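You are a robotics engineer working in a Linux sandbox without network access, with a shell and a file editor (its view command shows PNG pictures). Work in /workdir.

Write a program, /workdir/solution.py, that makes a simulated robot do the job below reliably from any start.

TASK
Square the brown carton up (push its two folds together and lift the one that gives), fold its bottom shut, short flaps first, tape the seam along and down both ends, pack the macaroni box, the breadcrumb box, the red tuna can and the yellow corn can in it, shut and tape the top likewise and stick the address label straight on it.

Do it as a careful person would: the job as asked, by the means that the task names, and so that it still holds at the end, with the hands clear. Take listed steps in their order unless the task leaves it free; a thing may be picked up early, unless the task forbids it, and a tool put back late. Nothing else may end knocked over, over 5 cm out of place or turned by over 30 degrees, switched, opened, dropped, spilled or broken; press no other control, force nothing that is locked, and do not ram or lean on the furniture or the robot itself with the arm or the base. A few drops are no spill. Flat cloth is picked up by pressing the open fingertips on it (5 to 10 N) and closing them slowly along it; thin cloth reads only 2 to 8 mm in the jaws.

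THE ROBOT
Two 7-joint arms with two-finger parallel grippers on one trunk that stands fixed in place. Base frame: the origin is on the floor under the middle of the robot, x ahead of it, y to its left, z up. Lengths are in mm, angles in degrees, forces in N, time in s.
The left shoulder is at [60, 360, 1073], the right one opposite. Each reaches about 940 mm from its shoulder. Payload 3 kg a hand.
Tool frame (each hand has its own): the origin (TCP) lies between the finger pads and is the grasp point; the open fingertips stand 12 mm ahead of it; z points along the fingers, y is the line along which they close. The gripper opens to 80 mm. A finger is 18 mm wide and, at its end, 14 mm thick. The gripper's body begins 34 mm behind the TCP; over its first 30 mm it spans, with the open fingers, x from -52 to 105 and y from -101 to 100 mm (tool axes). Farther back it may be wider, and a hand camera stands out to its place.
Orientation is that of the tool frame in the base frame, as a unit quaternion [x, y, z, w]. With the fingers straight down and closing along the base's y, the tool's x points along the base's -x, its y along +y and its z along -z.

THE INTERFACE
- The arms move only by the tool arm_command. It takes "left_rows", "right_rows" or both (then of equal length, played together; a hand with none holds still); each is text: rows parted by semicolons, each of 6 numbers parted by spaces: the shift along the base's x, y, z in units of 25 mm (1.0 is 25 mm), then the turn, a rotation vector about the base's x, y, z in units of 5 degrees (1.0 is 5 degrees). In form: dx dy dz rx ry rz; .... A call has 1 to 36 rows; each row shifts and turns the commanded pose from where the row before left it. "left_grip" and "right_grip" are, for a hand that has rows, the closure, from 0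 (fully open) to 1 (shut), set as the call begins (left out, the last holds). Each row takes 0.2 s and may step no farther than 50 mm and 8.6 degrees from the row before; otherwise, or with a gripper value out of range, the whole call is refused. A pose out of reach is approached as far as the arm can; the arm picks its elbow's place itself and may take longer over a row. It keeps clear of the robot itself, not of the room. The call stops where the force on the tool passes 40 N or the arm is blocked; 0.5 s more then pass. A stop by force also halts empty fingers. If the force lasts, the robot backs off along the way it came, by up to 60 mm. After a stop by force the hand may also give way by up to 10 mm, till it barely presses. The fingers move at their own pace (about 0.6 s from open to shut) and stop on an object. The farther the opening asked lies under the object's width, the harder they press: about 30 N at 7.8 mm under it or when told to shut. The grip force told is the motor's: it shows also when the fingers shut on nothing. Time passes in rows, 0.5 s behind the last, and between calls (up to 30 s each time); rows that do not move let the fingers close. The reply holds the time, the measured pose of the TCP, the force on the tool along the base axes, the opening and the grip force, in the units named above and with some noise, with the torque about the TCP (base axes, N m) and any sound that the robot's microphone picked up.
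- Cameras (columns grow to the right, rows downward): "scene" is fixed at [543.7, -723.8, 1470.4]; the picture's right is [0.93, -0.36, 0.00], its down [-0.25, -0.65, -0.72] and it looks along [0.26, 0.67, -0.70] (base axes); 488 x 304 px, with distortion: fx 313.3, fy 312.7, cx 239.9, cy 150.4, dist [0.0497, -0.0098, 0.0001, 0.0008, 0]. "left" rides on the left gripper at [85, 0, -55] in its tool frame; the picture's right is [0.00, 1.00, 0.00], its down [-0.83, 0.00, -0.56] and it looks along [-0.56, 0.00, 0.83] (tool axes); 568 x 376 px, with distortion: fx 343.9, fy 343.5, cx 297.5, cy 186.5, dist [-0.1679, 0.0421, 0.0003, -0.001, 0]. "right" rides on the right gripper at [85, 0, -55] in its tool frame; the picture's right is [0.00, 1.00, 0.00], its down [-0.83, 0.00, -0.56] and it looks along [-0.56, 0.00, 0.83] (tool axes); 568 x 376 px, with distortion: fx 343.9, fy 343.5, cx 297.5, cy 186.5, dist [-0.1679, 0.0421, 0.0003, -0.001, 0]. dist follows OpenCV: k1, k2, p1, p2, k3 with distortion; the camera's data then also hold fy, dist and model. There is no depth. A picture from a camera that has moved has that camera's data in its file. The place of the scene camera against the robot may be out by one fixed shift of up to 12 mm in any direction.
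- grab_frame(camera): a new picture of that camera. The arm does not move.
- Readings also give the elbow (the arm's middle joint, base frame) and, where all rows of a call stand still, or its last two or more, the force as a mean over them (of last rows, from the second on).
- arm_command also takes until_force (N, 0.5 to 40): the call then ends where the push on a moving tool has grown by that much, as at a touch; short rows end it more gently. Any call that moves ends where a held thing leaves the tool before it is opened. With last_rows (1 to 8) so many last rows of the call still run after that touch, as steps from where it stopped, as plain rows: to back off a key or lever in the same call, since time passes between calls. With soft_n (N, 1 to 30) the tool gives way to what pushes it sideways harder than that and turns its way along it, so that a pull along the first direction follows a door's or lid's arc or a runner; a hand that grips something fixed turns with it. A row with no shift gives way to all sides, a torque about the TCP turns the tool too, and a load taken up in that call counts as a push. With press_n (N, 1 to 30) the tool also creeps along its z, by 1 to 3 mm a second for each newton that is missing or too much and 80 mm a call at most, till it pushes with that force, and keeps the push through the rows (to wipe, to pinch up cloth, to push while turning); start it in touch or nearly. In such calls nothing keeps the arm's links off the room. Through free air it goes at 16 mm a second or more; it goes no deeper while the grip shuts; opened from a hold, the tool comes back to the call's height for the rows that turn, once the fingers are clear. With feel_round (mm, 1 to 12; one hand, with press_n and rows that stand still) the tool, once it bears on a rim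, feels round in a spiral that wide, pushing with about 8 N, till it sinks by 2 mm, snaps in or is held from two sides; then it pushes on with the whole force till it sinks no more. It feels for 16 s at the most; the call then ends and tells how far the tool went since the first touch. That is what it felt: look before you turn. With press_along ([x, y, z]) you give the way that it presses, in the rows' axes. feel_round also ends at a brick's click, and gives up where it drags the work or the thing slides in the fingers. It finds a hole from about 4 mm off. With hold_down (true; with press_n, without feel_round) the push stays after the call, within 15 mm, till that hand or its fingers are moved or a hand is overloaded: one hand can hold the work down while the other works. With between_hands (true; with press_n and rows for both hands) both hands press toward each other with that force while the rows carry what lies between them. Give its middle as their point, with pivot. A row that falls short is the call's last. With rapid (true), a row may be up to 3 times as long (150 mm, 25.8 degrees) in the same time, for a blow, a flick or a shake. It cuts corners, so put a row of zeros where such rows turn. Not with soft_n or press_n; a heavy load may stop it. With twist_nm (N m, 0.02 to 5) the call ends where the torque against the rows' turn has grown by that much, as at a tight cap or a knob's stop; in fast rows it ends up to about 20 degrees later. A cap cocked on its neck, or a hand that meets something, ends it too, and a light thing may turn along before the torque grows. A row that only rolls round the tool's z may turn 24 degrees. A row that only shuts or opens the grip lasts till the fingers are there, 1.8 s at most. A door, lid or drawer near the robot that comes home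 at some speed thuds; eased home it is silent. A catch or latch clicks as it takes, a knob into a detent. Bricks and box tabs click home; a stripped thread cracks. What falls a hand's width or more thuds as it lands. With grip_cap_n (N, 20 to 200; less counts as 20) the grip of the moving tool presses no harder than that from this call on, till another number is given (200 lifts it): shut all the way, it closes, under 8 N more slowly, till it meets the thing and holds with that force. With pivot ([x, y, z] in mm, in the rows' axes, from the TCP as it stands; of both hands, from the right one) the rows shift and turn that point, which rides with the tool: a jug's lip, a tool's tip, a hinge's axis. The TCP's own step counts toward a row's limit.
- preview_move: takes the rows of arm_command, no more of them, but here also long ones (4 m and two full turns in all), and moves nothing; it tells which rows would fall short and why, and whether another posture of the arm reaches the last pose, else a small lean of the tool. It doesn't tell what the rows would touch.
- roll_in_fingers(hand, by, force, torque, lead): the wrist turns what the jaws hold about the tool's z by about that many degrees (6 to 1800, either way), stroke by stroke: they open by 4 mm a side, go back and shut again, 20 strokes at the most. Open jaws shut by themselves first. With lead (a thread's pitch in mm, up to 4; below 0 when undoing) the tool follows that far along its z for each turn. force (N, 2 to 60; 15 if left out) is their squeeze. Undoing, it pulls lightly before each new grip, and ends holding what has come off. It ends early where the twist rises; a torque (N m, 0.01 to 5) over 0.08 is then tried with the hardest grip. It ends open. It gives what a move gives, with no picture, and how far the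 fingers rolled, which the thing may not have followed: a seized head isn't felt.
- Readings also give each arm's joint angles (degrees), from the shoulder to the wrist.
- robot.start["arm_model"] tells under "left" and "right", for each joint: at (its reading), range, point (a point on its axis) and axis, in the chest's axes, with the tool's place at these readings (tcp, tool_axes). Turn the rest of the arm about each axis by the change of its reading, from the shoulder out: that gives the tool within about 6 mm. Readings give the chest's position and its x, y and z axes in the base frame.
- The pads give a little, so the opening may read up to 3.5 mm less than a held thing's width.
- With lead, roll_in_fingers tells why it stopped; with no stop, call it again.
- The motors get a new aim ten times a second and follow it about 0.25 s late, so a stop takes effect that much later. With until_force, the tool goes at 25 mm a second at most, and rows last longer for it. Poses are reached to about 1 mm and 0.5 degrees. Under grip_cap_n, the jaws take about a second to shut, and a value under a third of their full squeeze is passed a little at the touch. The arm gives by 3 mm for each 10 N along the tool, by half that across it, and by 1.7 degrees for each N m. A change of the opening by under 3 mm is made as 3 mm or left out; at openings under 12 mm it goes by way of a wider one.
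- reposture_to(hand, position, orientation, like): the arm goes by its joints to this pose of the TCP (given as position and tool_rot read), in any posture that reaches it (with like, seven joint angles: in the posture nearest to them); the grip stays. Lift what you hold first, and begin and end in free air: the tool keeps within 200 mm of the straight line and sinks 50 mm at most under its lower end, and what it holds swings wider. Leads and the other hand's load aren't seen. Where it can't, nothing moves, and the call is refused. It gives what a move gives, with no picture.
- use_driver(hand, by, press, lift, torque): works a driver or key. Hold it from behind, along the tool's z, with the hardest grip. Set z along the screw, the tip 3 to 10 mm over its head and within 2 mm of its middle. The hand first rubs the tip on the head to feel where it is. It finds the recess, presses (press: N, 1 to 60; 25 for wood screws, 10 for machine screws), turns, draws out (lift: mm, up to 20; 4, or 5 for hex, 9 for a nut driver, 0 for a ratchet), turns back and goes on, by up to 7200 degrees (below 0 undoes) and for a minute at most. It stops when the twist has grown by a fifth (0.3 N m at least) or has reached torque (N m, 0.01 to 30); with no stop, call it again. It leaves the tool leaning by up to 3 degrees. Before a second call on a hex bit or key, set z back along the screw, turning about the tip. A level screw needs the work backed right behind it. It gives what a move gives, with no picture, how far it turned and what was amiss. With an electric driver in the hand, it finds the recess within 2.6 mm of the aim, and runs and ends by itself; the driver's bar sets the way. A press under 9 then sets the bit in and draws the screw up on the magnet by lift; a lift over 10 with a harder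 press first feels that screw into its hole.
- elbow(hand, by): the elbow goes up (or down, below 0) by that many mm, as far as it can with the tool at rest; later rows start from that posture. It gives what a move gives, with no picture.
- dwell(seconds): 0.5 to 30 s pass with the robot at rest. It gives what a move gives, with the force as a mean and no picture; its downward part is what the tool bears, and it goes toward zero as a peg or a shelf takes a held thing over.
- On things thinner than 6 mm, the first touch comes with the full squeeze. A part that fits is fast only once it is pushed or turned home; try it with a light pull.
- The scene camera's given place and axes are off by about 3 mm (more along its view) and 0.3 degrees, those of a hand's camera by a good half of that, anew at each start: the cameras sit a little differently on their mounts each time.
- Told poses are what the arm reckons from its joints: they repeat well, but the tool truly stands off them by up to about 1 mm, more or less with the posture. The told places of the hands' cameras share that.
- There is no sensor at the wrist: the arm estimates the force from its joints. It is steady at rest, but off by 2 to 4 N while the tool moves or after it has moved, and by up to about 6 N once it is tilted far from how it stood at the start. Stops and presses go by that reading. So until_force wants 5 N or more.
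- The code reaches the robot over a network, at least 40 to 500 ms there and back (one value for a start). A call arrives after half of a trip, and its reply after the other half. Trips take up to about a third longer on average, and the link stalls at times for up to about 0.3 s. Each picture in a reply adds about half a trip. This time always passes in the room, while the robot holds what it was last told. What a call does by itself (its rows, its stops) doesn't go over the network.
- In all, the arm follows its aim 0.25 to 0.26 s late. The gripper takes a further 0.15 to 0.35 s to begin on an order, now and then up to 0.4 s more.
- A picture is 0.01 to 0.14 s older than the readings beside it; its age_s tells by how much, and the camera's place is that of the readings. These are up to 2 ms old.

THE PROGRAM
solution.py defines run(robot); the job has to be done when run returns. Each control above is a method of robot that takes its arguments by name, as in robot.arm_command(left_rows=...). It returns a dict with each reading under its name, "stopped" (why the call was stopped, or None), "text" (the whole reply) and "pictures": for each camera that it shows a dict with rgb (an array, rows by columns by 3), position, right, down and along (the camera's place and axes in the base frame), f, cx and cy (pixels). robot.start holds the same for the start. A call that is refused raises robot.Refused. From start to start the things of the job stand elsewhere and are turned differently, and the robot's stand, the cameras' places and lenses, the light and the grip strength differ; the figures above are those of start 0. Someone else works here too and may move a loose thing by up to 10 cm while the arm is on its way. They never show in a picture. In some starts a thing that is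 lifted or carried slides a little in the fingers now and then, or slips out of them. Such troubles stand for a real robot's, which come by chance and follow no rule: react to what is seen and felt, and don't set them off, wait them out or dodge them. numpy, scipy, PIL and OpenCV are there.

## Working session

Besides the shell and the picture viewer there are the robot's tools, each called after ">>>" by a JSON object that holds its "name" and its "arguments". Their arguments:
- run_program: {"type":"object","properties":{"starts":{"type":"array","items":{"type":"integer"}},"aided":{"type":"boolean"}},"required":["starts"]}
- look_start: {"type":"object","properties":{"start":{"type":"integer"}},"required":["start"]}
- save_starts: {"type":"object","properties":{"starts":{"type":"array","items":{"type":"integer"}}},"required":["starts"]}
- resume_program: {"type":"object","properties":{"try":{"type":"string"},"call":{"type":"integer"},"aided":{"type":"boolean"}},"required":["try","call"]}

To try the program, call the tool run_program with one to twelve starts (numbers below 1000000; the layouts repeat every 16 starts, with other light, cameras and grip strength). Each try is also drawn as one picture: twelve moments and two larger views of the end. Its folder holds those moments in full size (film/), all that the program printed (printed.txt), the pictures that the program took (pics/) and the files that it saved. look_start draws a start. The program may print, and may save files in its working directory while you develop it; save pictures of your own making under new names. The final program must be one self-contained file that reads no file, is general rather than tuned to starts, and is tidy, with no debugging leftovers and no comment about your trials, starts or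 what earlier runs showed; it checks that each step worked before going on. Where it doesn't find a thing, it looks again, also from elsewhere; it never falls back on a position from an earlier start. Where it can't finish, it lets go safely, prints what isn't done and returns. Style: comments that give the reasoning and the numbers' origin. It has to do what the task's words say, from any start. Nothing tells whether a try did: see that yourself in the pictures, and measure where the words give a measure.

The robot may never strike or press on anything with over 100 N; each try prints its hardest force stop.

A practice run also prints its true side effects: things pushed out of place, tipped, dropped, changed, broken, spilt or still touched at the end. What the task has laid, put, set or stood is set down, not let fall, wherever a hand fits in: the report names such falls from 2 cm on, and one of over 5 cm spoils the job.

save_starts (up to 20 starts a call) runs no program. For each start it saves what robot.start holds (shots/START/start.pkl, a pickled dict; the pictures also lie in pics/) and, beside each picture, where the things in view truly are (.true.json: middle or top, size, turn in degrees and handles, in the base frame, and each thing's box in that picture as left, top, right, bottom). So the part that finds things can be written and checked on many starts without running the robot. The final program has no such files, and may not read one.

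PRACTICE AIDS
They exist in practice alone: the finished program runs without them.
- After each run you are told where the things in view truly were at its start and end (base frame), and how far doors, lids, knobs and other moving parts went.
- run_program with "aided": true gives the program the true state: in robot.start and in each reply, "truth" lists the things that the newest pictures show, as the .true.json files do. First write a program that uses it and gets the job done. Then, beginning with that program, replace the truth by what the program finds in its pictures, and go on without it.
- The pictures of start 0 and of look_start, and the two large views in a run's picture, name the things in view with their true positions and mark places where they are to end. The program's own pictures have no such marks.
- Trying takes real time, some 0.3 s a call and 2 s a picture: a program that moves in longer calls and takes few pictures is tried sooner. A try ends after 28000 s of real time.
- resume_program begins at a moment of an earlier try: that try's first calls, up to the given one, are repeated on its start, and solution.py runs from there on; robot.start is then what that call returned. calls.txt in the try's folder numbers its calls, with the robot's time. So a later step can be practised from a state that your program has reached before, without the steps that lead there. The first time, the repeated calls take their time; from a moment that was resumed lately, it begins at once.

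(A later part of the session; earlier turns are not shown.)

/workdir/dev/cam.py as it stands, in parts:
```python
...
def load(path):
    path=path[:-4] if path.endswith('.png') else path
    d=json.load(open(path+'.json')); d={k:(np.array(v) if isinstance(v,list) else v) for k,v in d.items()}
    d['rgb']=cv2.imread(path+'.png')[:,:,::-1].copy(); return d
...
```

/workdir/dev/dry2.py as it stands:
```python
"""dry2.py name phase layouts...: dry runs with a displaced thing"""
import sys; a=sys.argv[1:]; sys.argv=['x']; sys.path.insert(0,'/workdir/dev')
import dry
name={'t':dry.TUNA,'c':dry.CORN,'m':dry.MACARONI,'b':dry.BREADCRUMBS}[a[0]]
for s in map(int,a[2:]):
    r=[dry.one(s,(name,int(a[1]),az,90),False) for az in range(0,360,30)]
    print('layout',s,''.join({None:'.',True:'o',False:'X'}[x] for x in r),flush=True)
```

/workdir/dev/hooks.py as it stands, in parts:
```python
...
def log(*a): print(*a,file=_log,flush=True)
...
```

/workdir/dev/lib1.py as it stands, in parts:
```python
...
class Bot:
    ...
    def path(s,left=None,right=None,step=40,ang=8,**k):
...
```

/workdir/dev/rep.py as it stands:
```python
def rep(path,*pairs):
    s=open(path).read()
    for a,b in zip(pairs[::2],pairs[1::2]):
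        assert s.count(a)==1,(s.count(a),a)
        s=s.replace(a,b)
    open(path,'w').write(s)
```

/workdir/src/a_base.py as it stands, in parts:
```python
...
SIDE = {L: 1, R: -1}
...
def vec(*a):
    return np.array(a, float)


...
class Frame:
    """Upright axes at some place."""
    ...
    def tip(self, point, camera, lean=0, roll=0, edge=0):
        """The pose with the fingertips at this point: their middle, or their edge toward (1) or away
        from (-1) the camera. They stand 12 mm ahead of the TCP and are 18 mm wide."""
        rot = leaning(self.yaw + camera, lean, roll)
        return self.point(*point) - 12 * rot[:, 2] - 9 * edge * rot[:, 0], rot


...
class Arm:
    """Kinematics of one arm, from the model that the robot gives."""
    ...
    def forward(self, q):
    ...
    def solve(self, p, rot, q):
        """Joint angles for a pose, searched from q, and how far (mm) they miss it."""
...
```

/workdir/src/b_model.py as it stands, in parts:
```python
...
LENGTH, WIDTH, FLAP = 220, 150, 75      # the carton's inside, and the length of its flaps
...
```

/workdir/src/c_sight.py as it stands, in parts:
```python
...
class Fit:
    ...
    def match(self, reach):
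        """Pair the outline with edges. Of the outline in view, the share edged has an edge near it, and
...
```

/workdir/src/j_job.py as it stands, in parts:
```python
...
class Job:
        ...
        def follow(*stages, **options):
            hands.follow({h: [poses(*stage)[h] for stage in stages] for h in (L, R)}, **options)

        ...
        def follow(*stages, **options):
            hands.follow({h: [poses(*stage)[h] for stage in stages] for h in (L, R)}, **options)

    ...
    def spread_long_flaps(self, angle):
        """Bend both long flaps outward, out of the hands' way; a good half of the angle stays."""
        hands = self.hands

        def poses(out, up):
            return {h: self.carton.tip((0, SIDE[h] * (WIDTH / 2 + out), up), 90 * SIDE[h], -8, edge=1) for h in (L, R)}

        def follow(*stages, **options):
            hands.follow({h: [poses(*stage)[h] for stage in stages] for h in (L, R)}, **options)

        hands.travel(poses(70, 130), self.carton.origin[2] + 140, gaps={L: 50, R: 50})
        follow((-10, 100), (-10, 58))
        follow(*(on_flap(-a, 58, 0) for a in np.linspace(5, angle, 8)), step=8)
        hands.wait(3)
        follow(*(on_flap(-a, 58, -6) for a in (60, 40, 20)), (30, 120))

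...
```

View /tmp/m.png

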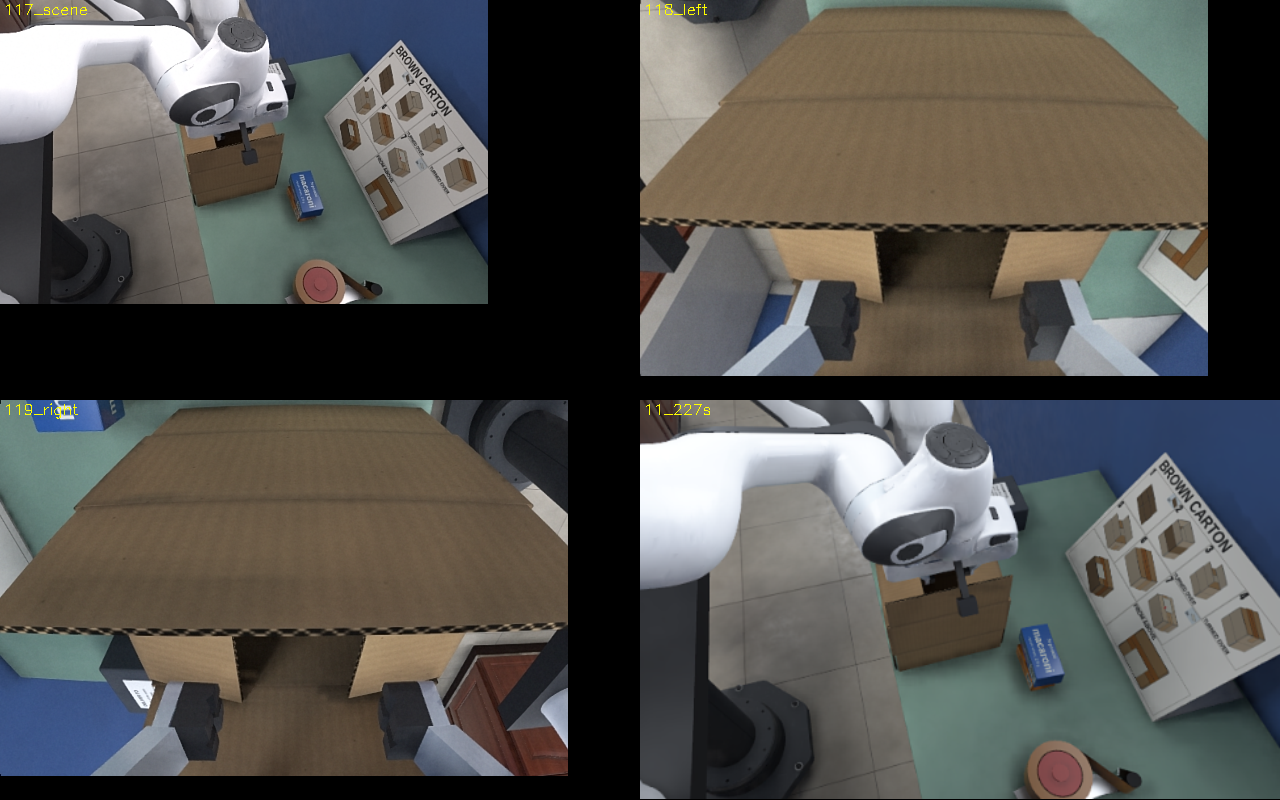

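```bash
cd /workdir; grep -h "leant" runs/0[5-9]*/log.txt | cut -c1-260 | tail -20; grep -l "leant" runs/*/log.txt | tr '\n' ' '; echo; wc -l dev/kin.py dev/dry.py dev/dry2.py; cat dev/d; grep -n "def \|caps\|radius" dev/dry.py dev/dry2.py dev/kin.py | head -40; python3 -c "
import pickle,glob
s=pickle.load(open(glob.glob('shots/*/start.pkl')[0],'rb'))
for h in ('left','right'): print(s['arm_model'][h])
"
```

```text
#207 t573 r pack:1655 e3.1/0.4 685.8 -1.9 810.4 F -2.9 -1.7 0.7 T 0.30 -0.22 -0.19 g52.8 q 20 45 14 98 72 8 42 the right wrist leant on something, up to 9 N
#208 t575 r pack:1655 e3.6/0.5 686.6 -2.5 810.4 F -3.0 -2.4 1.8 T 0.25 -0.09 -0.15 g80.1 q 19 46 15 98 73 8 41 the right wrist leant on something, up to 10 N
#209 t577 r pack:1655 e1.6/0.4 665.3 -2.8 824.7 F -0.6 -0.4 2.7 T 0.40 0.02 -0.05 g80.1 q 26 41 1 98 53 34 75 the right wrist leant on something, up to 8 N
#229 t624 r lay:1685 e1.3/0.5 671.8 0.5 788.8 F -1.8 -2.5 2.5 T 0.34 -0.33 -0.12 g48.6 q 27 47 0 94 58 33 72 the right wrist leant on something, up to 8 N
#230 t626 r lay:1686 e1.0/0.7 671.1 0.9 788.5 F -1.9 -2.3 3.2 T 0.31 -0.37 0.13 g61.9 q 27 47 0 94 58 33 72 the right wrist leant on something, up to 9 N
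#231 t629 r pack:1658 e0.6/0.5 673.7 0.5 994.7 F 0.8 -1.8 -0.7 T 0.50 0.08 -0.11 g61.9 q 30 26 -5 98 45 47 89 the right wrist leant on something, up to 8 N
#211 t578 r pack:1699 e1.8/0.3 685.3 -4.8 809.1 F -0.3 -0.3 -0.6 T 0.07 -0.09 0.00 g52.8 q 20 45 13 98 75 9 40 the right wrist leant on something, up to 7 N
#212 t580 r pack:1699 e2.2/0.5 685.7 -5.2 809.0 F 1.1 0.0 1.3 T -0.06 0.06 0.05 g79.7 q 20 45 13 98 76 9 39 the right wrist leant on something, up to 11 N
#213 t581 r pack:1699 e0.9/0.1 665.3 -3.5 823.7 F 1.8 -0.6 0.9 T 0.00 0.03 0.21 g79.7 q 27 42 0 98 54 35 74 the right wrist leant on something, up to 8 N
runs/031_start11/log.txt runs/041_start0/log.txt runs/046_start19/log.txt runs/073_start115/log.txt runs/093_start211/log.txt 
   30 dev/kin.py
  150 dev/dry.py
    7 dev/dry2.py
  187 total
#!/bin/bash
# parallel dry run, terse
cd /workdir
for i in ${@:-0 1 2 3 4 5 6 7 8 9 10 11 12 13 14 15}; do echo $i; done | xargs -P 2 -I{} sh -c 'python3 dev/dry.py {} > /tmp/dry_{}.txt 2>&1'
for i in ${@:-0 1 2 3 4 5 6 7 8 9 10 11 12 13 14 15}; do grep -v "near tape roll 3\|near [a-z ]* [1-9] " /tmp/dry_$i.txt | sed 's/ cpu[0-9]*//; s/\.\]/]/g; s/\. / /g; s/  */ /g' | cut -c1-${W:-170}; done
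dev/dry.py:11:def layout(s):
dev/dry.py:24:    def __init__(s,start):
dev/dry.py:28:    def note(s,k,v,extra=''):
dev/dry.py:35:    def reply(s,stop=None):
dev/dry.py:40:    def grab_frame(s,camera): s.pics+=1; return s.reply()
dev/dry.py:41:    def reposture_to(s,hand,position,orientation,like): s.q[hand]=np.array(like); s.t+=3; return s.reply()
dev/dry.py:42:    def dwell(s,seconds): s.t+=seconds; return s.reply()
dev/dry.py:43:    def arm_command(s,**k):
dev/dry.py:79:def one(s,move=None,verbose=True):
dev/dry.py:84:    def see_table(v): return 548.,EDGE[s]
dev/dry.py:85:    def see_flat(v,g=None):
dev/dry.py:87:    def see_goods(v,n,g=None): return W[n]
dev/dry.py:88:    def see_gun(v,g=None): t=T['red tape gun']; return g or Frame(t['handles'][0],t['yaw'])
dev/dry.py:89:    def see_label(v,g=None): t=T['address label']; return g or Frame(t['centre'],t['yaw']+90).moved(-57,0,0)
dev/dry.py:90:    def see_carton(v,g,*f): g.shear=0; g.right_flap=-47; return g
dev/dry.py:93:    def shows_tape(*a): return True
dev/dry.py:94:    def area_inside(*a): return 9999
dev/dry.py:97:    def wrap(n):
dev/dry.py:99:        def w(*a,**k):
dev/dry.py:106:    def dr(g,*a):
dev/dry.py:111:    def st(h,n):
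dev/dry.py:123:    def sl(goal):
dev/kin.py:3:def _rot(a,t):
dev/kin.py:6:    def __init__(s,start,h):
dev/kin.py:10:    def fk(s,q):
dev/kin.py:16:    def ik(s,p,R,q,it=60,margin=3):
{'at': [3.63, -9.87, 3.62, 129.07, 0.68, 60.76, 6.77], 'range': [[-164.0, 164.0], [-99.0, 99.0], [-164.0, 164.0], [6.0, 174.0], [-164.0, 164.0], [-33.0, 179.0], [-209.0, 119.0]], 'point': [[60.0, 360.0, 0.0], [60.0, 360.0, 0.0], [6.0, 363.4, 311.3], [86.6, 353.1, 325.4], [459.2, 307.3, 210.0], [459.2, 307.3, 210.0], [546.6, 296.9, 103.0]], 'axis': [[0.0, 0.0, -1.0], [0.0633, 0.998, 0.0], [0.171, -0.0109, -0.9852], [0.1252, 0.9921, 0.0108], [-0.8665, 0.104, 0.4882], [0.1195, 0.9928, 0.0005], [-0.0003, -0.0004, 1.0]], 'slides': [False, False, False, False, False, False, False], 'tcp': [546.6, 296.9, 3.0], 'tool_axes': [[-1.0, 0.0015, -0.0003], [0.0015, 1.0, 0.0004], [0.0003, 0.0004, -1.0]]}
{'at': [15.95, -5.69, 5.36, 121.65, 0.6, 64.06, 21.06], 'range': [[-164.0, 164.0], [-99.0, 99.0], [-164.0, 164.0], [6.0, 174.0], [-164.0, 164.0], [-33.0, 179.0], [-209.0, 119.0]], 'point': [[60.0, -360.0, 0.0], [60.0, -360.0, 0.0], [29.9, -368.6, 314.4], [106.3, -338.7, 322.6], [462.0, -201.2, 228.5], [462.0, -201.2, 228.5], [544.1, -169.6, 121.5]], 'axis': [[0.0, 0.0, 1.0], [-0.2748, 0.9615, 0.0], [-0.0953, -0.0272, 0.9951], [-0.3629, 0.9318, -0.0093], [0.8391, 0.3225, -0.438], [-0.3587, 0.9335, 0.0001], [-0.0006, -0.0001, -1.0]], 'slides': [False, False, False, False, False, False, False], 'tcp': [544.0, -169.6, 21.5], 'tool_axes': [[-1.0, 0.0006, 0.0006], [0.0006, 1.0, -0.0001], [-0.0006, -0.0001, -1.0]]}
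```

```bash
cd /workdir; sed -n '/^def hand_parts/,/^class /p' src/b_model.py | head -40; cat > dev/gapfn.py <<'E'
def balls(arm,q,h):
    p,rot,pts,ax=arm.forward(np.array(q,float))
    W=pts[5]; a=ax[4]*np.sign(ax[4]@(W-pts[3])); n=ax[5]*(1 if h==R else -1); z=rot[:,2]; F=pts[6]
    B=[('bulge',W+n*k,50) for k in (55,80)]+[('fore',W-a*k+n*80,28) for k in (60,100,140)]+[('fore',W-a*180+n*50,52),('fore',W-a*220,60),('fore',W-a*280,60),('elbow',pts[3],75),('l6',W,54)]
    B+=[('l7',F-z*k,47) for k in (45,80,110,142)]
    B+=[('hand',p+rot@vec(0,y,-62),32) for y in range(-70,71,35)]+[('cam',p+rot@vec(85,0,-60),25),('fing',p,25)]
    return B
def gap(arms,q):
    A,B=(balls(arms[h],q[h],h) for h in (L,R))
    D=np.linalg.norm(np.array([a[1] for a in A])[:,None]-np.array([b[1] for b in B]),axis=2)-np.array([a[2] for a in A])[:,None]-np.array([b[2] for b in B])
    i,j=np.unravel_index(D.argmin(),D.shape); return D[i,j],A[i][0],B[j][0]
E
cat > dev/armgap.py <<'E'
import sys,re; sys.path.insert(0,'/workdir/dev')
exec(open('/workdir/dev/vis.py').read()); exec(open('dev/gapfn.py').read())
st=pickle.load(open(glob.glob('shots/*/start.pkl')[0],'rb')); arms={h:Arm(st,h) for h in (L,R)}
print('315:',gap(arms,{L:[24.2, 37.0, 13.5, 73.8, -1.9, 66.2, -54.2],R:[-6.9, 17.5, 23.3, 104.8, 1.1, 57.1, -75.3]}))
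res={}
for f in sorted(sum([glob.glob('runs/%03d_*/log.txt'%int(a)) for a in sys.argv[1:]],[])):
    q={}; lines=[m for m in (re.match(r'#(\d+) t\d+ ([lr]) (\S+) .* q((?: -?\d+){7})',l) for l in open(f)) if m]
    for k,m in enumerate(lines):
        a=np.array(m[4].split(),float); q[L if m[2]=='l' else R]=a+0.5*np.sign(a)
        if len(q)==2 and not(k+1<len(lines) and lines[k+1][1]==m[1]):
            res.setdefault(m[3],[]).append((*gap(arms,q),f.split('/')[1][4:]+'#'+m[1]))
for k,v in sorted(res.items(),key=lambda kv:min(kv[1])):
    if min(v)[0]<70: print(k,len(v),'min %.0f %s %s %s'%min(v),'med %.0f'%np.median([x[0] for x in v]))
E
python3 dev/armgap.py 93
```

```text
def hand_parts(gap):
    """The hand as boxes: ranges of the tool's x and y, and of the distance behind the fingertips."""
    fingers = [((-9, 9), sorted((s * gap / 2, s * (gap / 2 + thick))), d)
               for s in (-1, 1) for thick, d in ((14, (0, 18)), (24, (25, 46)))]
    body, camera, bracket, wrist = (((-24, 24), (-101, 101), (46, 105)), ((64, 106), (-21, 21), (46, 88)),
                                    ((-52, 31), (-18, 18), (62, 102)), ((-44, 44), (-44, 44), (115, 200)))
    return fingers + [body, camera, bracket, wrist]


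def hand_points(pose, gap):
    """Points through the whole hand, less than 25 mm apart."""
    grids = [np.meshgrid(*(np.linspace(a, b, 2 + int((b - a) / 25)) for a, b in part)) for part in hand_parts(gap)]
    x, y, d = np.hstack([np.reshape(grid, (3, -1)) for grid in grids])
    return np.column_stack([x, y, 12 - d]) @ pose[1].T + pose[0]
315: (np.float64(2.5630867907902797), 'bulge', 'bulge')
spread_lo:1401 24 min -3 bulge bulge start124#137 med 5
shut_long:1429 24 min 14 fing fing start115#127 med 23
shut_long:1431 24 min 15 cam fing start115#129 med 25
lay_label:1817 12 min 15 fing hand start124#388 med 27
lay_label:1818 12 min 16 fing hand start107#384 med 26
lay_label:1816 12 min 18 hand hand start21#335 med 25
lay_label:1819 12 min 22 fing hand start211#353 med 30
hold_shut:1454 25 min 47 fing hand start115#134 med 59
gun_to_ca:1586 26 min 52 cam bulge start201#315 med 166
roll:1608 150 min 53 cam hand start210#327 med 139
pick:1031 90 min 55 hand fore start210#42 med 377
shut_long:1433 24 min 55 fing hand start211#301 med 66
travel_al:966 242 min 58 hand bulge start210#37 med 269
shut_long:1430 24 min 58 cam fing start201#134 med 67
spread_lo:1404 24 min 62 bulge bulge start107#109 med 73
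hold_shut:1453 25 min 64 fing hand start210#124 med 73
```

```bash
cd /workdir; for r in 093_start211 073_start115 046_start19; do grep -B1 "leant" runs/$r/log.txt | cut -c1-200 | head -3; done; sed -n '/    def stand_upright/,/def stick_label/p' src/j_job.py
```

```text
#210 t575 r pack:1696 e0.7/0.6 664.8 -3.6 854.4 F 0.2 -0.1 -0.2 T 0.05 0.01 0.13 g52.8 q 26 38 0 99 52 36 77 
#211 t578 r pack:1699 e1.8/0.3 685.3 -4.8 809.1 F -0.3 -0.3 -0.6 T 0.07 -0.09 0.00 g52.8 q 20 45 13 98 75 9 40 the right wrist leant on something, up to 7 N
#212 t580 r pack:1699 e2.2/0.5 685.7 -5.2 809.0 F 1.1 0.0 1.3 T -0.06 0.06 0.05 g79.7 q 20 45 13 98 76 9 39 the right wrist leant on something, up to 11 N
#206 t570 r pack:1651 e0.8/0.4 665.6 -1.4 854.9 F -0.6 -2.2 0.6 T 0.41 -0.09 -0.02 g52.8 q 26 38 1 99 51 35 78 
#207 t573 r pack:1655 e3.1/0.4 685.8 -1.9 810.4 F -2.9 -1.7 0.7 T 0.30 -0.22 -0.19 g52.8 q 20 45 14 98 72 8 42 the right wrist leant on something, up to 9 N
#208 t575 r pack:1655 e3.6/0.5 686.6 -2.5 810.4 F -3.0 -2.4 1.8 T 0.25 -0.09 -0.15 g80.1 q 19 46 15 98 73 8 41 the right wrist leant on something, up to 10 N
#206 t510 r pack:1516 e0.7/0.3 666.6 -4.4 854.9 F -0.5 1.4 -1.3 T -0.27 0.30 0.07 g52.9 q 25 38 1 99 50 36 77 
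#207 t513 r pack:1520 e3.0/0.3 686.7 -5.6 810.3 F 0.8 2.2 -1.2 T -0.35 0.36 0.12 g52.9 q 17 46 17 98 71 8 42 the right wrist leant on something, up to 10 N
#208 t514 r pack:1520 e4.4/0.4 688.2 -4.9 811.0 F -0.2 2.2 0.9 T -0.39 0.14 0.10 g79.9 q 17 46 16 98 70 8 42 the right wrist leant on something, up to 16 N
    def stand_upright(self):
        half = vec(LENGTH / 2 + CARD, WIDTH / 2 + CARD, (UPENDED_RIM + CARD - TABLE) / 2)
        between = self.work.moved(-25, 0, 0)
        self.quarter_turn(self.carton.moved(0, 0, TABLE - UPENDED_RIM), half, (-30, 60), -55, between)
        self.quarter_turn(between, half[::-1], (-3, 42), -90, self.work)
        self.carton = self.work.moved(0, 0, UPRIGHT_RIM - TABLE)
        self.check_carton(0, 0)

    # Packing

    def open_top(self):
        self.spread_long_flaps(85)
        self.check_carton(-45, 0)

    def place_open_carton(self, goal):
        """Bring the open carton to the goal, unless it is seen there already."""
        self.drag_carton(goal, -45, 0)
        self.things.update(open_carton(self.carton))

    def packing_grasp(self, name, thing, rim, spare=0):
        """A grasp that holds the thing the way that it has to be held inside the carton, or None."""
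        hand, lean, depth, along, aside = HOLDS[name]
        cameras = range(0, 360, 15) if thing.cylinder else (thing.yaw, thing.yaw + 180)
        carton = open_carton(rim).values()
        for roll in (0,) if spare else (0, -4, 4, -8, 8):
            for camera in sorted(cameras, key=lambda camera: abs(wrapped(camera + 90 * SIDE[hand]))):
                grasp = camera, lean, roll, depth, along
                if self.fits(hand, thing.grasp(*grasp), thing.size[1] + 16 + spare, [name, 'flat'], aside, carton):
                    return grasp

    def take(self, name):
        """Take a thing for packing. Where it can't be held that way it is moved to a better place first,
        and if it has got close to the carton, the carton makes way for that."""
        hand, aside = HOLDS[name][0], HOLDS[name][-1]
        for _ in range(3):
            if self.pick(hand, name, lambda: self.packing_grasp(name, self.things[name], self.carton), aside):
                return
            home, spots = self.carton, self.good_spots(name)
            if 0 < SIDE[hand] * (self.things[name].origin[1] - home.origin[1]) < 200:
                aside_places = (home.moved(0, -SIDE[hand] * by, 0) for by in (120, 90, 60, 30))
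                self.place_open_carton(next((place for place in aside_places if self.clearance(
                    open_carton(place)['carton'].outline(), open_carton(place)) > 10), home))
            self.shift_goods(hand, name, spots)
            self.place_open_carton(home)
        raise Trouble('found no way to take the ' + name)

    def pack(self, name, y, lay, colour, height, least):
        """Take a thing, bring it in at this y and lay it down. It counts as packed when at least so many
        square mm of its colour show inside, at the height of its top."""
        hands, (hand, lean) = self.hands, HOLDS[name][:2]

        def at(x, up, roll=0):
            """By the fingertips' x and height in the carton, and their roll toward its far end."""
            return self.carton.tip((x, y, up), -90 * SIDE[hand], lean, SIDE[hand] * roll)

        for _ in range(3):
            self.place_open_carton(self.carton)
            with self.attempt():
                self.take(name)
                with suppress(Slipped):
                    # The hand's body is only 18 mm shorter than the carton, so it goes in rolled, one end
                    # after the other, each well clear of its flap's edge.
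                    hands.travel({hand: at(14, 125, 12)}, self.safe_height())
                    hands.move(hand, at(14, 70, 12), step=20)
                    if hands.meets(hand, at(14, 45, 12), at(3, 35, 12), at(3, 5, 12), at(0, -10, 0)):
                        hands.move(hand, at(14, 125, 12), step=15)
                        raise Stopped('the hand met a flap')
                    lay(at)
                *aside, up = hands.aim[hand][0] - at(0, 0)[0]
                if up < 120 and np.hypot(*aside) < 40:      # still inside: it has to come straight out
                    hands.move(hand, at(0, max(up, -10)), at(0, 130), step=15)
            self.travel_alone(hand, self.view(hand, self.carton.point(0, 0, -60), 90 * SIDE[hand], 0, 300))
            if area_inside(self.look(hand), self.carton, colour, height) > least:
                del self.things[name]
                return
            self.things[name] = self.from_above(see_goods, name)
        raise Trouble('the %s did not get into the carton' % name)

    def pack_macaroni(self):
        """The hand only reaches the carton's middle, and its camera needs it to lean. Rolled, it stands
        the box on an edge farther along, so that it comes to lie on the inner flap; the opening fingers
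        then push it to the far end."""
        hands = self.hands

        def lay(at):
            hands.meets(R, at(12, -40, 12), at(23, -56, 22), force=12)
            hands.grip(R, 80)
            hands.move(R, at(20, -45, 18), at(0, -40, 0), step=8)
            hands.move(R, at(-10, -48, -8), gap=0, step=4)
            hands.meets(R, at(-10, -66, -8), at(0, -68, 0), force=12)
            hands.grip(R, 80)
            hands.grip(R, 60)

        self.pack(MACARONI, 30, lay, 'blue', 44, 1500)

    def pack_breadcrumbs(self):
        def lay(at):
            self.hands.meets(R, at(-3, -77), force=12)
            self.hands.grip(R, 62)

        self.pack(BREADCRUMBS, 30, lay, 'orange', 34, 800)

    def pack_can(self, name, y, least):
        """The cans go on the breadcrumb box; lower down, the hand could not set them side by side. Each
        lid shows as 2400 square mm of grey."""
        top = SIZES[BREADCRUMBS][2] + SIZES[name][2]

        def lay(at):
            self.hands.meets(L, at(-3, top - WALL - 12), force=12)
            self.hands.grip(L, 68)

        self.pack(name, y - 5 * sind(HOLDS[name][1]), lay, 'grey', top, least)

    def pack_tuna(self):
        self.pack_can(TUNA, -27, 1200)

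    def pack_corn(self):
        self.pack_can(CORN, 37, 3400)

    def shut_top(self):
        """The goods now weigh the carton down, so one hand can crease the short flaps in turn."""
        hands = self.hands

        def push(end, angle, off=CARD):
            out, up = on_flap(angle, np.interp(angle, [0, 50], [71, 55]), off)      # rubbing, as on the long flaps
            roll = np.interp(angle, [0, 45], [-10, 0]) if end > 0 else 0      # adds to the reach
            return self.carton.tip((end * (LENGTH / 2 + out + 14), -5, up - CARD), 90, 35, roll, edge=-1)

        for end, short_flaps in ((1, (0, 0)), (-1, (70, 0))):
            self.check_carton(-45, short_flaps)
            self.travel_alone(R, push(end, 0, 14), gap=0)
            hands.move(R, *(push(end, angle) for angle in range(0, 111, 5)), step=10)
            hands.wait(15)
            hands.move(R, *(push(end, angle, 10) for angle in range(100, 30, -12)), shifted(push(end, 30, 10), 45 * Z))
        self.check_carton(-45, 70)
        self.shut_long_flaps(-57)

    # The label

    def stick_label(self):
```

```bash
cd /workdir; cat > /tmp/w.py <<'E'
import sys,re; sys.path.insert(0,'/workdir/dev')
exec(open('/workdir/dev/vis.py').read()); exec(open('dev/gapfn.py').read())
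st=pickle.load(open(glob.glob('shots/*/start.pkl')[0],'rb')); arms={h:Arm(st,h) for h in (L,R)}
for q in ([20.5,45.5,13.5,98.5,75.5,9.5,40.5],[27.5,47.5,0,94.5,58.5,33.5,72.5]):
    print([(n,[int(v) for v in p],r) for n,p,r in balls(arms[R],q,R) if n in('bulge','l6','l7','fore')])
# clearance of the spreading move for other leans
rows=[]
for f in glob.glob('runs/093_*/log.txt'):
    L_=[m for m in (re.match(r'#(\d+) t\d+ ([lr]) spread_lo:(140[01]) \S+ (\S+) (\S+) (\S+) .* q((?: -?\d+){7})',l) for l in open(f)) if m]
    for k in range(0,len(L_),4):
        a=L_[k:k+4]; P=np.array([[float(m[i]) for i in (4,5,6)] for m in a[2:]])
        rows.append((P.mean(0),{L:np.array(a[0][7].split(),float),R:np.array(a[1][7].split(),float)},{L:np.array(a[2][7].split(),float),R:np.array(a[3][7].split(),float)}))
for lean in (-8,-12,-15,-18):
    o=[]
    for c,q0,q1 in rows:
        fr=Frame(c-Z*71); g=[]
        for qq in (q0,q1):
            q={h:arms[h].solve(*fr.tip((0,SIDE[h]*(WIDTH/2-10),58),90*SIDE[h],lean,edge=1),qq[h])[0] for h in (L,R)}
            g.append(gap(arms,q))
        o.append(g)
    print(lean,[(min(x[k] for x in o),np.median([x[k][0] for x in o])) for k in (0,1)])
E
python3 /tmp/w.py | sed 's/np.float64//g'; grep -n "^def open_carton" -A14 src/b_model.py; grep -n "^HOLDS" -B4 -A5 src/*.py; grep "SEE carton" runs/093_start211/log.txt | sed -n 8,10p
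```

```text
[('bulge', [584, -29, 1016], 50), ('bulge', [599, -16, 1032], 50), ('fore', [572, -41, 1079], 28), ('fore', [554, -58, 1111], 28), ('fore', [536, -74, 1142], 28), ('fore', [500, -106, 1155], 52), ('fore', [452, -149, 1156], 60), ('fore', [425, -174, 1204], 60), ('l6', [551, -58, 983], 54), ('l7', [636, -83, 922], 47), ('l7', [625, -102, 949], 47), ('l7', [614, -118, 972], 47), ('l7', [604, -135, 997], 47)]
[('bulge', [602, -45, 1002], 50), ('bulge', [611, -25, 1016], 50), ('fore', [578, -42, 1063], 28), ('fore', [557, -54, 1094], 28), ('fore', [535, -65, 1126], 28), ('fore', [502, -100, 1142], 52), ('fore', [463, -150, 1147], 60), ('fore', [430, -167, 1194], 60), ('l6', [583, -87, 974], 54), ('l7', [667, -81, 907], 47), ('l7', [666, -100, 936], 47), ('l7', [665, -117, 961], 47), ('l7', [664, -134, 988], 47)]
-8 [(((-31.660972934162558), 'bulge', 'bulge'), (-8.921937643608857)), (((3.0057357540583496), 'bulge', 'bulge'), (7.777856261615462))]
-12 [(((-14.449678725538277), 'bulge', 'bulge'), (12.104033202670124)), (((24.825886554346113), 'bulge', 'bulge'), (28.729977423490993))]
-15 [(((-1.273052291461994), 'bulge', 'bulge'), (28.792775439162142)), (((40.39141173429769), 'bulge', 'bulge'), (44.877117844102614))]
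-18 [(((12.336394222072727), 'bulge', 'bulge'), (45.329499702646686)), (((54.168194596621134), 'bulge', 'bulge'), (61.75181348431565))]
63:def open_carton(rim):
64-    """The upright carton as Blocks, with its long flaps spread by 50 degrees."""
65-    flaps = {'flaps at %d' % up: Block(rim.moved(0, 0, up - 8), (LENGTH, WIDTH + 2.4 * up, 20)) for up in (15, 30, 45)}
66-    return {'carton': Block(rim.moved(0, 0, -WALL - CARD), (LENGTH + 10, WIDTH + 8, WALL + FLAP)), **flaps}
67-
68-
69-def hand_parts(gap):
70-    """The hand as boxes: ranges of the tool's x and y, and of the distance behind the fingertips."""
71-    fingers = [((-9, 9), sorted((s * gap / 2, s * (gap / 2 + thick))), d)
72-               for s in (-1, 1) for thick, d in ((14, (0, 18)), (24, (25, 46)))]
73-    body, camera, bracket, wrist = (((-24, 24), (-101, 101), (46, 105)), ((64, 106), (-21, 21), (46, 88)),
74-                                    ((-52, 31), (-18, 18), (62, 102)), ((-44, 44), (-44, 44), (115, 200)))
75-    return fingers + [body, camera, bracket, wrist]
76-
77-
src/j_job.py-1-# How the goods are held for packing: the hand, its lean, the fingertips' depth under the top and distance
src/j_job.py-2-# from the middle, and how much the hand swerves to the left as it leaves.
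src/j_job.py:3:HOLDS = {MACARONI: (R, 33, 12, 15, 0), BREADCRUMBS: (R, 33, 11, 22, 0), TUNA: (L, 28, 12, 0, 0.5), CORN: (L, 10, 12, 0, 0.5)}
src/j_job.py-4-# How the tape gun is held: how far ahead of the handle's middle, and the hand's lean.
src/j_job.py-5-GUN_GRIP, GUN_LEAN = 56, -18
src/j_job.py-6-
src/j_job.py-7-
src/j_job.py-8-def from_side(frame, hand, x, out, up, pitch, edge=-1, yaw=0):
SEE carton  [664.8 -26.2 854.5] y-1.7 [-46.1 -45.7   0.6  -0.2  -2.3] q0.90/0.98/410 ERR [ 0.8 -1.2  0. ] 0.3
SEE carton  [664.6 -26.7 854.5] y-1.8 [-46.4 -45.2   0.5  -0.3  -2.4] q0.90/0.98/424 ERR [ 0.6 -1.7  0. ] 0.2
SEE carton  [673.4 -24.5 854.5] y-2.4 [-46.  -45.1   0.2  -0.4  -2. ] q0.93/0.98/420 ERR [ 0.9 -1.5  0. ] 0.6
```

```bash
cd /workdir; python3 - <<'E'
import sys; sys.path.insert(0,'dev')
from rep import rep
rep('src/j_job.py',
'''        """Bend both long flaps outward, out of the hands' way; a good half of the angle stays."""''',
'''        """Bend both long flaps outward, out of the hands' way; a good half of the angle stays. The hands go in
        back to back, leaning apart, since each wrist's housing stands 130 mm out toward the other."""''',
"90 * SIDE[h], -8, edge=1) for h in (L, R)}","90 * SIDE[h], -20, edge=1) for h in (L, R)}",
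"follow((-10, 100), (-10, 58))","follow((-14, 100), (-14, 58))")
E
sed -n '/    def square_up/,/def spread_long_flaps/p' src/j_job.py; sed -n '/^def see_tube/,/^def shows_tape/p' src/d_find.py
```

```text
    def square_up(self):
        """Push the folds together and lift the right one, which gives; then bend the carton well past
        square, since the creases spring back by a third."""
        for _ in range(3):
            if self.lift_fold():
                break
            self.make_room()
        else:
            raise Trouble('the fold would not rise')
        del self.things['flat']
        for seconds in (10, 20, 30):
            with self.attempt():
                self.bend_past_square(seconds)
            self.carton = self.fold.moved(2, -111, WIDTH + 2 * CARD)
            with suppress(NotSeen):
                self.carton = see_tube(self.look_at_carton(), self.carton)
                if abs(self.carton.shear) < 6:
                    return
                self.fold = self.carton.moved(-2, 111 + WIDTH / 2 * sind(self.carton.shear), -WIDTH - 2 * CARD)
        raise Trouble('it would not stay square')

    def on_left_fold(self, push, up):
        return self.fold.tip((-8, -push, up), 90, -1.5, edge=-1)

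    def on_right_fold(self, angle, push=0, lower=0):
        """The right fold swings round the far end of the lower long wall. The fingers touch it this much
        above their tips; past square, the tips lie on the short wall, as far from the fold."""
        radius = WIDTH - lower * (angle > 90)
        out, up = -radius * cosd(angle), radius * sind(angle) - lower * (angle <= 90)
        return self.fold.tip((0, out - LENGTH + push, 3.8 + up), 90, edge=1)

    def lift_fold(self):
        """Open the flat carton to 60 degrees between both hands, and tell whether it came along."""
        hands, right = self.hands, self.on_right_fold
        self.fold = self.flat.moved(0, 185, 0)

        def left(push):
            return self.on_left_fold(push, low)

        def give_up():
            hands.follow({h: [shifted(hands.aim[h], 50 * Z)] for h in (L, R)})
            return False

        # The left fold is so thin that the fingertips have to pass a mm over the table, so they feel for it:
        # at 6 mm a second, since the table doesn't give.
        hands.travel({L: self.on_left_fold(-7, 20), R: right(2, -7, -50)}, TABLE + 150, gaps={L: 48, R: 48})
        hands.meets(L, self.on_left_fold(-7, -8), force=8, step=1.2)
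        low = hands.aim[L][0][2] - self.on_left_fold(-7, 0)[0][2] + 1
        if low > 5 or hands.meets(R, right(2, -7)):
            return give_up()
        # 14 mm too far on each side, the arms press with 25 N, enough for the fingertips to lift by.
        hands.follow({L: [left(-7), left(14)], R: [right(2, -7), right(2, 14)]}, step=4)
        angles = [*range(4, 25, 2), *range(27, 61, 3)]
        pushes = np.interp(angles, [8, 25, 40], [14, 3, 0])
        hands.follow({L: [left(push) for push in pushes], R: [right(*a) for a in zip(angles, pushes)]}, step=10)
        # Its springing back holds the right hand 5 mm off its aim.
        if np.linalg.norm(hands.pose(R)[0] - hands.aim[R][0]) < 2.8:
            return give_up()
        # The right hand now passes over the tape roll, so the carton can go back toward it.
        self.fold = self.fold.moved(0, min(0, self.work.origin[1] + LENGTH / 2 - self.fold.origin[1]), 0)
        hands.follow({L: [left(0)], R: [right(60)]}, step=6)
        hands.wait(3)
        hands.move(R, *(right(angle, -7) for angle in range(54, 10, -6)))
        return True

    def bend_past_square(self, seconds):
        """The carton stays ajar by about 20 degrees. The left fingers go in from the table's edge and hold
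        the lowest flap down, while the right ones push the short wall on until it stops, at 135 degrees."""
        hands, right = self.hands, self.on_right_fold

        def pin(x, up):
            return self.fold.tip((x, -WIDTH, up), 180, -60, edge=1)

        hands.travel({L: pin(-156, 7.5), R: right(14, -8, 10)}, self.safe_height(), gaps={L: 60, R: 48})
        hands.move(L, pin(-112, 6.5), step=10)
        hands.move(L, pin(-112, -2.5), step=3)
        hands.move(R, *(right(angle, 0, 15) for angle in [*range(18, 127, 6), 130, 132, 134, 136]), step=20)
        hands.wait(seconds)
        hands.move(R, *(right(angle, -5, 15) for angle in range(132, 55, -8)))
        hands.move(L, pin(-112, 6.5), pin(-165, 7.5), step=20)

    def quarter_turn(self, start, half, grip, roll, goal):
        """Clamp the carton between the fingertips of both hands and tip it forward by 90 degrees.

        start and goal lie under its middle, half is half its size, grip is (x, z) from its middle and
        roll is the hands' turn at the start, chosen so that they stay over the things on the table.
        """
        hands = self.hands

        def poses(angle, out, lift=0):
            share = angle / 90
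            foot = Frame(start.origin + share * (goal.origin - start.origin), start.yaw * (1 - share))
            middle = foot.point(0, 0, lift + half[0] * sind(angle) + half[2] * cosd(angle))
            both = {}
            for h in (L, R):
                rot = foot.rot @ turn(Y, angle + roll) @ leaning(-90 * SIDE[h], 65)
                touch = middle + foot.rot @ turn(Y, angle) @ vec(grip[0], SIDE[h] * (half[1] + out), grip[1])
                both[h] = touch - 12 * rot[:, 2] - 9 * rot[:, 0], rot
            return both

        def follow(*stages, **options):
            hands.follow({h: [poses(*stage)[h] for stage in stages] for h in (L, R)}, **options)

        hands.travel(poses(0, 16), TABLE + 260, gaps={L: 36, R: 36})
        # Aimed 4 mm into the carton, each hand presses with about 6 N; it weighs 1 N.
        follow((0, -4), step=5)
        follow(*((angle, -4, 15) for angle in range(0, 91, 6)), step=20)
        follow((90, -4), step=5)
        if hands.pose(L)[0][1] - hands.pose(R)[0][1] < hands.aim[L][0][1] - hands.aim[R][0][1] + 3:
            raise Slipped('the carton was no longer between the hands')
        follow((90, 14), (90, 14, 45), (90, 40, 70), step=15)
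        hands.travel({h: (hands.aim[h][0], leaning(-90 * SIDE[h], 65)) for h in (L, R)}, TABLE + 120)

    def upend(self):
        goal = self.work.moved(-18, 0, 0)
        self.quarter_turn(self.carton.moved(0, 0, -WIDTH - 2 * CARD),
                          (FLAP + WALL / 2 + 1, LENGTH / 2 + CARD, WIDTH / 2 + CARD), (-24, 42), -40, goal)
        self.carton = goal.moved(0, 0, UPENDED_RIM - TABLE, -90)
        self.check_carton(0, 0)

    def crease_short_flaps(self):
        """Fold both short flaps in at once, so that the light carton isn't pushed away, and hold them
        past shut until the creases have set. The hands' bodies stay outside the upright long flaps."""
        hands, hinges = self.hands, self.carton.moved(0, 0, -CARD, 90)

        def poses(inward, up, pitch):
            return {h: from_side(hinges, h, 0, LENGTH / 2 - inward, up, pitch) for h in (L, R)}

        def follow(*stages, **options):
            hands.follow({h: [poses(*stage)[h] for stage in stages] for h in (L, R)}, **options)

        hands.travel(poses(-40, 45, 22), TABLE + 300, gaps={L: 50, R: 50})
        follow((-15, 45, 22))
        follow((-4, 45, 22), (12, 44, 22), (24, 38, 22), (26, 20, 25), (24, 4, 28), (21, -9, 32), (19, -12, 35),
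               (17, -17, 40), step=6)
        hands.wait(20)
        follow((20, 30, 30), (-30, 50, 30), step=15)

    def drag_carton(self, goal, long_flaps, short_flaps):
        """Slide and turn the standing carton by its right long flap, until it is seen at the goal."""
        hands = self.hands

        def pinch(frame):
            out, up = on_flap(angle, 41, 2)
            return frame.tip((0, -WIDTH / 2 - out, up), 180, 0, angle)

        for _ in range(4):
            self.check_carton(long_flaps, short_flaps)
            start = self.carton
            if abs(start.yaw - goal.yaw) < 5 and np.linalg.norm(start.origin - goal.origin) < 15:
                return
            angle = start.right_flap if long_flaps else 0
            with self.attempt():
                self.travel_alone(R, backed(pinch(start), 60), gap=30)
                hands.move(R, pinch(start))
                if hands.grip(R, 0) > 1:
                    way = map(Frame, np.linspace(start.origin, goal.origin, 16), np.linspace(start.yaw, goal.yaw, 16))
                    hands.move(R, *map(pinch, way))
                    self.carton = goal
                hands.grip(R, 30)
                hands.move(R, backed(hands.aim[R], 60))
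        raise Trouble('the carton did not follow the hand')

    def swing_round(self):
        """The hands can then come at both long flaps from the sides, and the gun can run along the seam
        toward the robot."""
        self.drag_carton(self.work.moved(0, 0, UPENDED_RIM - TABLE), 0, 77)

    def spread_long_flaps(self, angle):
def see_tube(views, guess):
    """The squared carton on its side: the middle of its top, and its shear in degrees short of square."""
    def shape(shear):
        x, y = WALL / 2 + FLAP, LENGTH / 2
        parts = [box((-x, x), (2 - y, y - 2), (-WIDTH - 2 * CARD, 0)),
                 box((CARD - x, x - CARD), (-y - CARD, y + CARD), (2 - WIDTH - CARD, -2 - CARD))]
        return [part - np.outer(part[:, 2] + WIDTH / 2 + CARD, Y) * sind(shear) for part in parts]

    fit = best_fit('the squared carton', views, shape, ['brown'], around(guess), [(0, 10)])
    fit.frame.shear = fit.extras[0]
    return fit.frame


def see_carton(views, guess, long_flaps, short_flaps):
    """The standing carton, with its upper flaps at about these angles (the short ones may differ: far, near).
    Gives the middle of its rim, x along the seam, and the right long flap's angle."""
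    def flap(angle, half_width, hinge, outward, down):
        section = [on_flap(angle, radius, off) for radius in (0, FLAP) for off in (-CARD / 2, CARD / 2)]
        return np.array([(hinge + CARD / 2 + out) * outward + side * half_width * np.cross(Z, outward) +
                         (up - CARD / 2 - down) * Z for out, up in section for side in (-1, 1)])

    def shape(left, right, far, near, shear):
        x, y = LENGTH / 2 + CARD - 1, WIDTH / 2 + CARD - 1      # the creases take the corners off
        parts = [box((-x, x), (-y, y), (TABLE - guess.origin[2], -CARD)),
                 flap(left, LENGTH / 2 - 3, WIDTH / 2, Y, 0), flap(right, LENGTH / 2 - 3, WIDTH / 2, -Y, 0),
                 flap(far, WIDTH / 2 - 3, LENGTH / 2, X, CARD), flap(near, WIDTH / 2 - 3, LENGTH / 2, -X, CARD)]
        return [part + np.outer(part[:, 1], X) * sind(shear) for part in parts]

    extras = [(long_flaps, 10)] * 2 + [(angle, 10) for angle in np.broadcast_to(short_flaps, 2)] + [(0, 2)]
    fit = best_fit('the carton as it should stand', views, shape, ['brown'], around(guess), extras)
    # The outline doesn't show how far a flap is pushed in, only how far it stands out.
    if abs(np.minimum(fit.extras[:2], 90) - long_flaps).max() > 22:
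        raise NotSeen('the long flaps stand at %.0f and %.0f degrees' % tuple(fit.extras[:2]))
    fit.frame.right_flap = fit.extras[1]
    return fit.frame


def shows_tape(views, carton):
```

```bash
cd /workdir; sed -n '/^def shows_tape/,$p' src/d_find.py; grep -n "^def on_flap" -A8 src/b_model.py; sed -n 1,9p src/b_model.py; sed -n 88,100p dev/dry.py
```

```text
def shows_tape(views, carton):
    """Whether tape lies all along the seam and down both ends. It is warmer in tone than the card on
    either side of it by 0.3 or more, except where it glares, so the best view of each place counts."""
    end = LENGTH / 2 + CARD
    places = [(x, 0, Z) for x in range(-100, 101, 25)] + [(s * end, z, s * X) for s in (-1, 1) for z in (-12, -25, -35)]

    def contrast(view, x, z, normal):
        points = np.array([[carton.point(x, side * y, z) for y in (4, 8, 12, 36, 42, 48) for side in (-1, 1)]])
        pixels = view.project(points)
        if unit(view.position - points[0, 0]) @ carton.rot @ normal < 0.2 or view.sample(view.open, pixels).min() < 0.9:
            return 0
        warmth = view.sample(view.warmth, pixels)[0]
        return np.median(warmth[:6]) - np.median(warmth[6:])

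    return all(max(contrast(view, *place) for view in views) > 0.15 for place in places)


def area_inside(view, carton, colour, height):
    """How many square mm of a colour show inside the open carton, this far over its floor."""
    xs, ys = np.arange(-LENGTH / 2, LENGTH / 2), np.arange(-WIDTH / 2, WIDTH / 2)
    plan = np.stack(np.broadcast_arrays(xs[:, None], ys, height - WALL), -1) @ carton.rot.T + carton.origin
    seen = view.sample(view.masks[colour] * view.open, view.project(plan)) > 0.5
    return cv2.morphologyEx(np.uint8(seen), cv2.MORPH_OPEN, np.ones((7, 7))).sum()      # without specks and print
21:def on_flap(angle, radius, off=CARD):
22-    """The point on a flap's outer face, as (outward, up) from its hinge; angle is 0 upright, 90 shut."""
23-    return off * cosd(angle) - radius * sind(angle), off * sind(angle) + radius * cosd(angle)
24-
25-
26-class Block(Frame):
27-    """An upright box or cylinder, with its axes at the middle of its foot."""
28-
29-    def __init__(self, frame, size, cylinder=False):
# Sizes in mm, measured on the things themselves.
TABLE = 750.0                   # the table top's height
LENGTH, WIDTH, FLAP = 220, 150, 75      # the carton's inside, and the length of its flaps
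CARD = 3.4                      # the card's thickness
WALL = 101                      # from hinge to hinge; the short flaps' hinges lie a card's thickness lower
UPENDED_RIM = TABLE + 177       # the long flaps' hinges while the carton stands on its open top flaps
UPRIGHT_RIM = TABLE + 104.5     # and while it stands on its taped bottom
LABEL = (114, 76)
FEEDER_TOP = TABLE + 75
    def see_gun(v,g=None): t=T['red tape gun']; return g or Frame(t['handles'][0],t['yaw'])
    def see_label(v,g=None): t=T['address label']; return g or Frame(t['centre'],t['yaw']+90).moved(-57,0,0)
    def see_carton(v,g,*f): g.shear=0; g.right_flap=-47; return g
    see_tube=see_carton

    def shows_tape(*a): return True
    def area_inside(*a): return 9999
    Job.look=lambda j,h: j.hands.call('grab_frame',camera=h)
    f=Fake(pickle.load(open(f'shots/{s}/start.pkl','rb'))); job=f.job=Job(f); acts=[]; todo=[move] if move else []
    def wrap(n):
        o=getattr(job,n)
        def w(*a,**k):
            nm=a[1]
```

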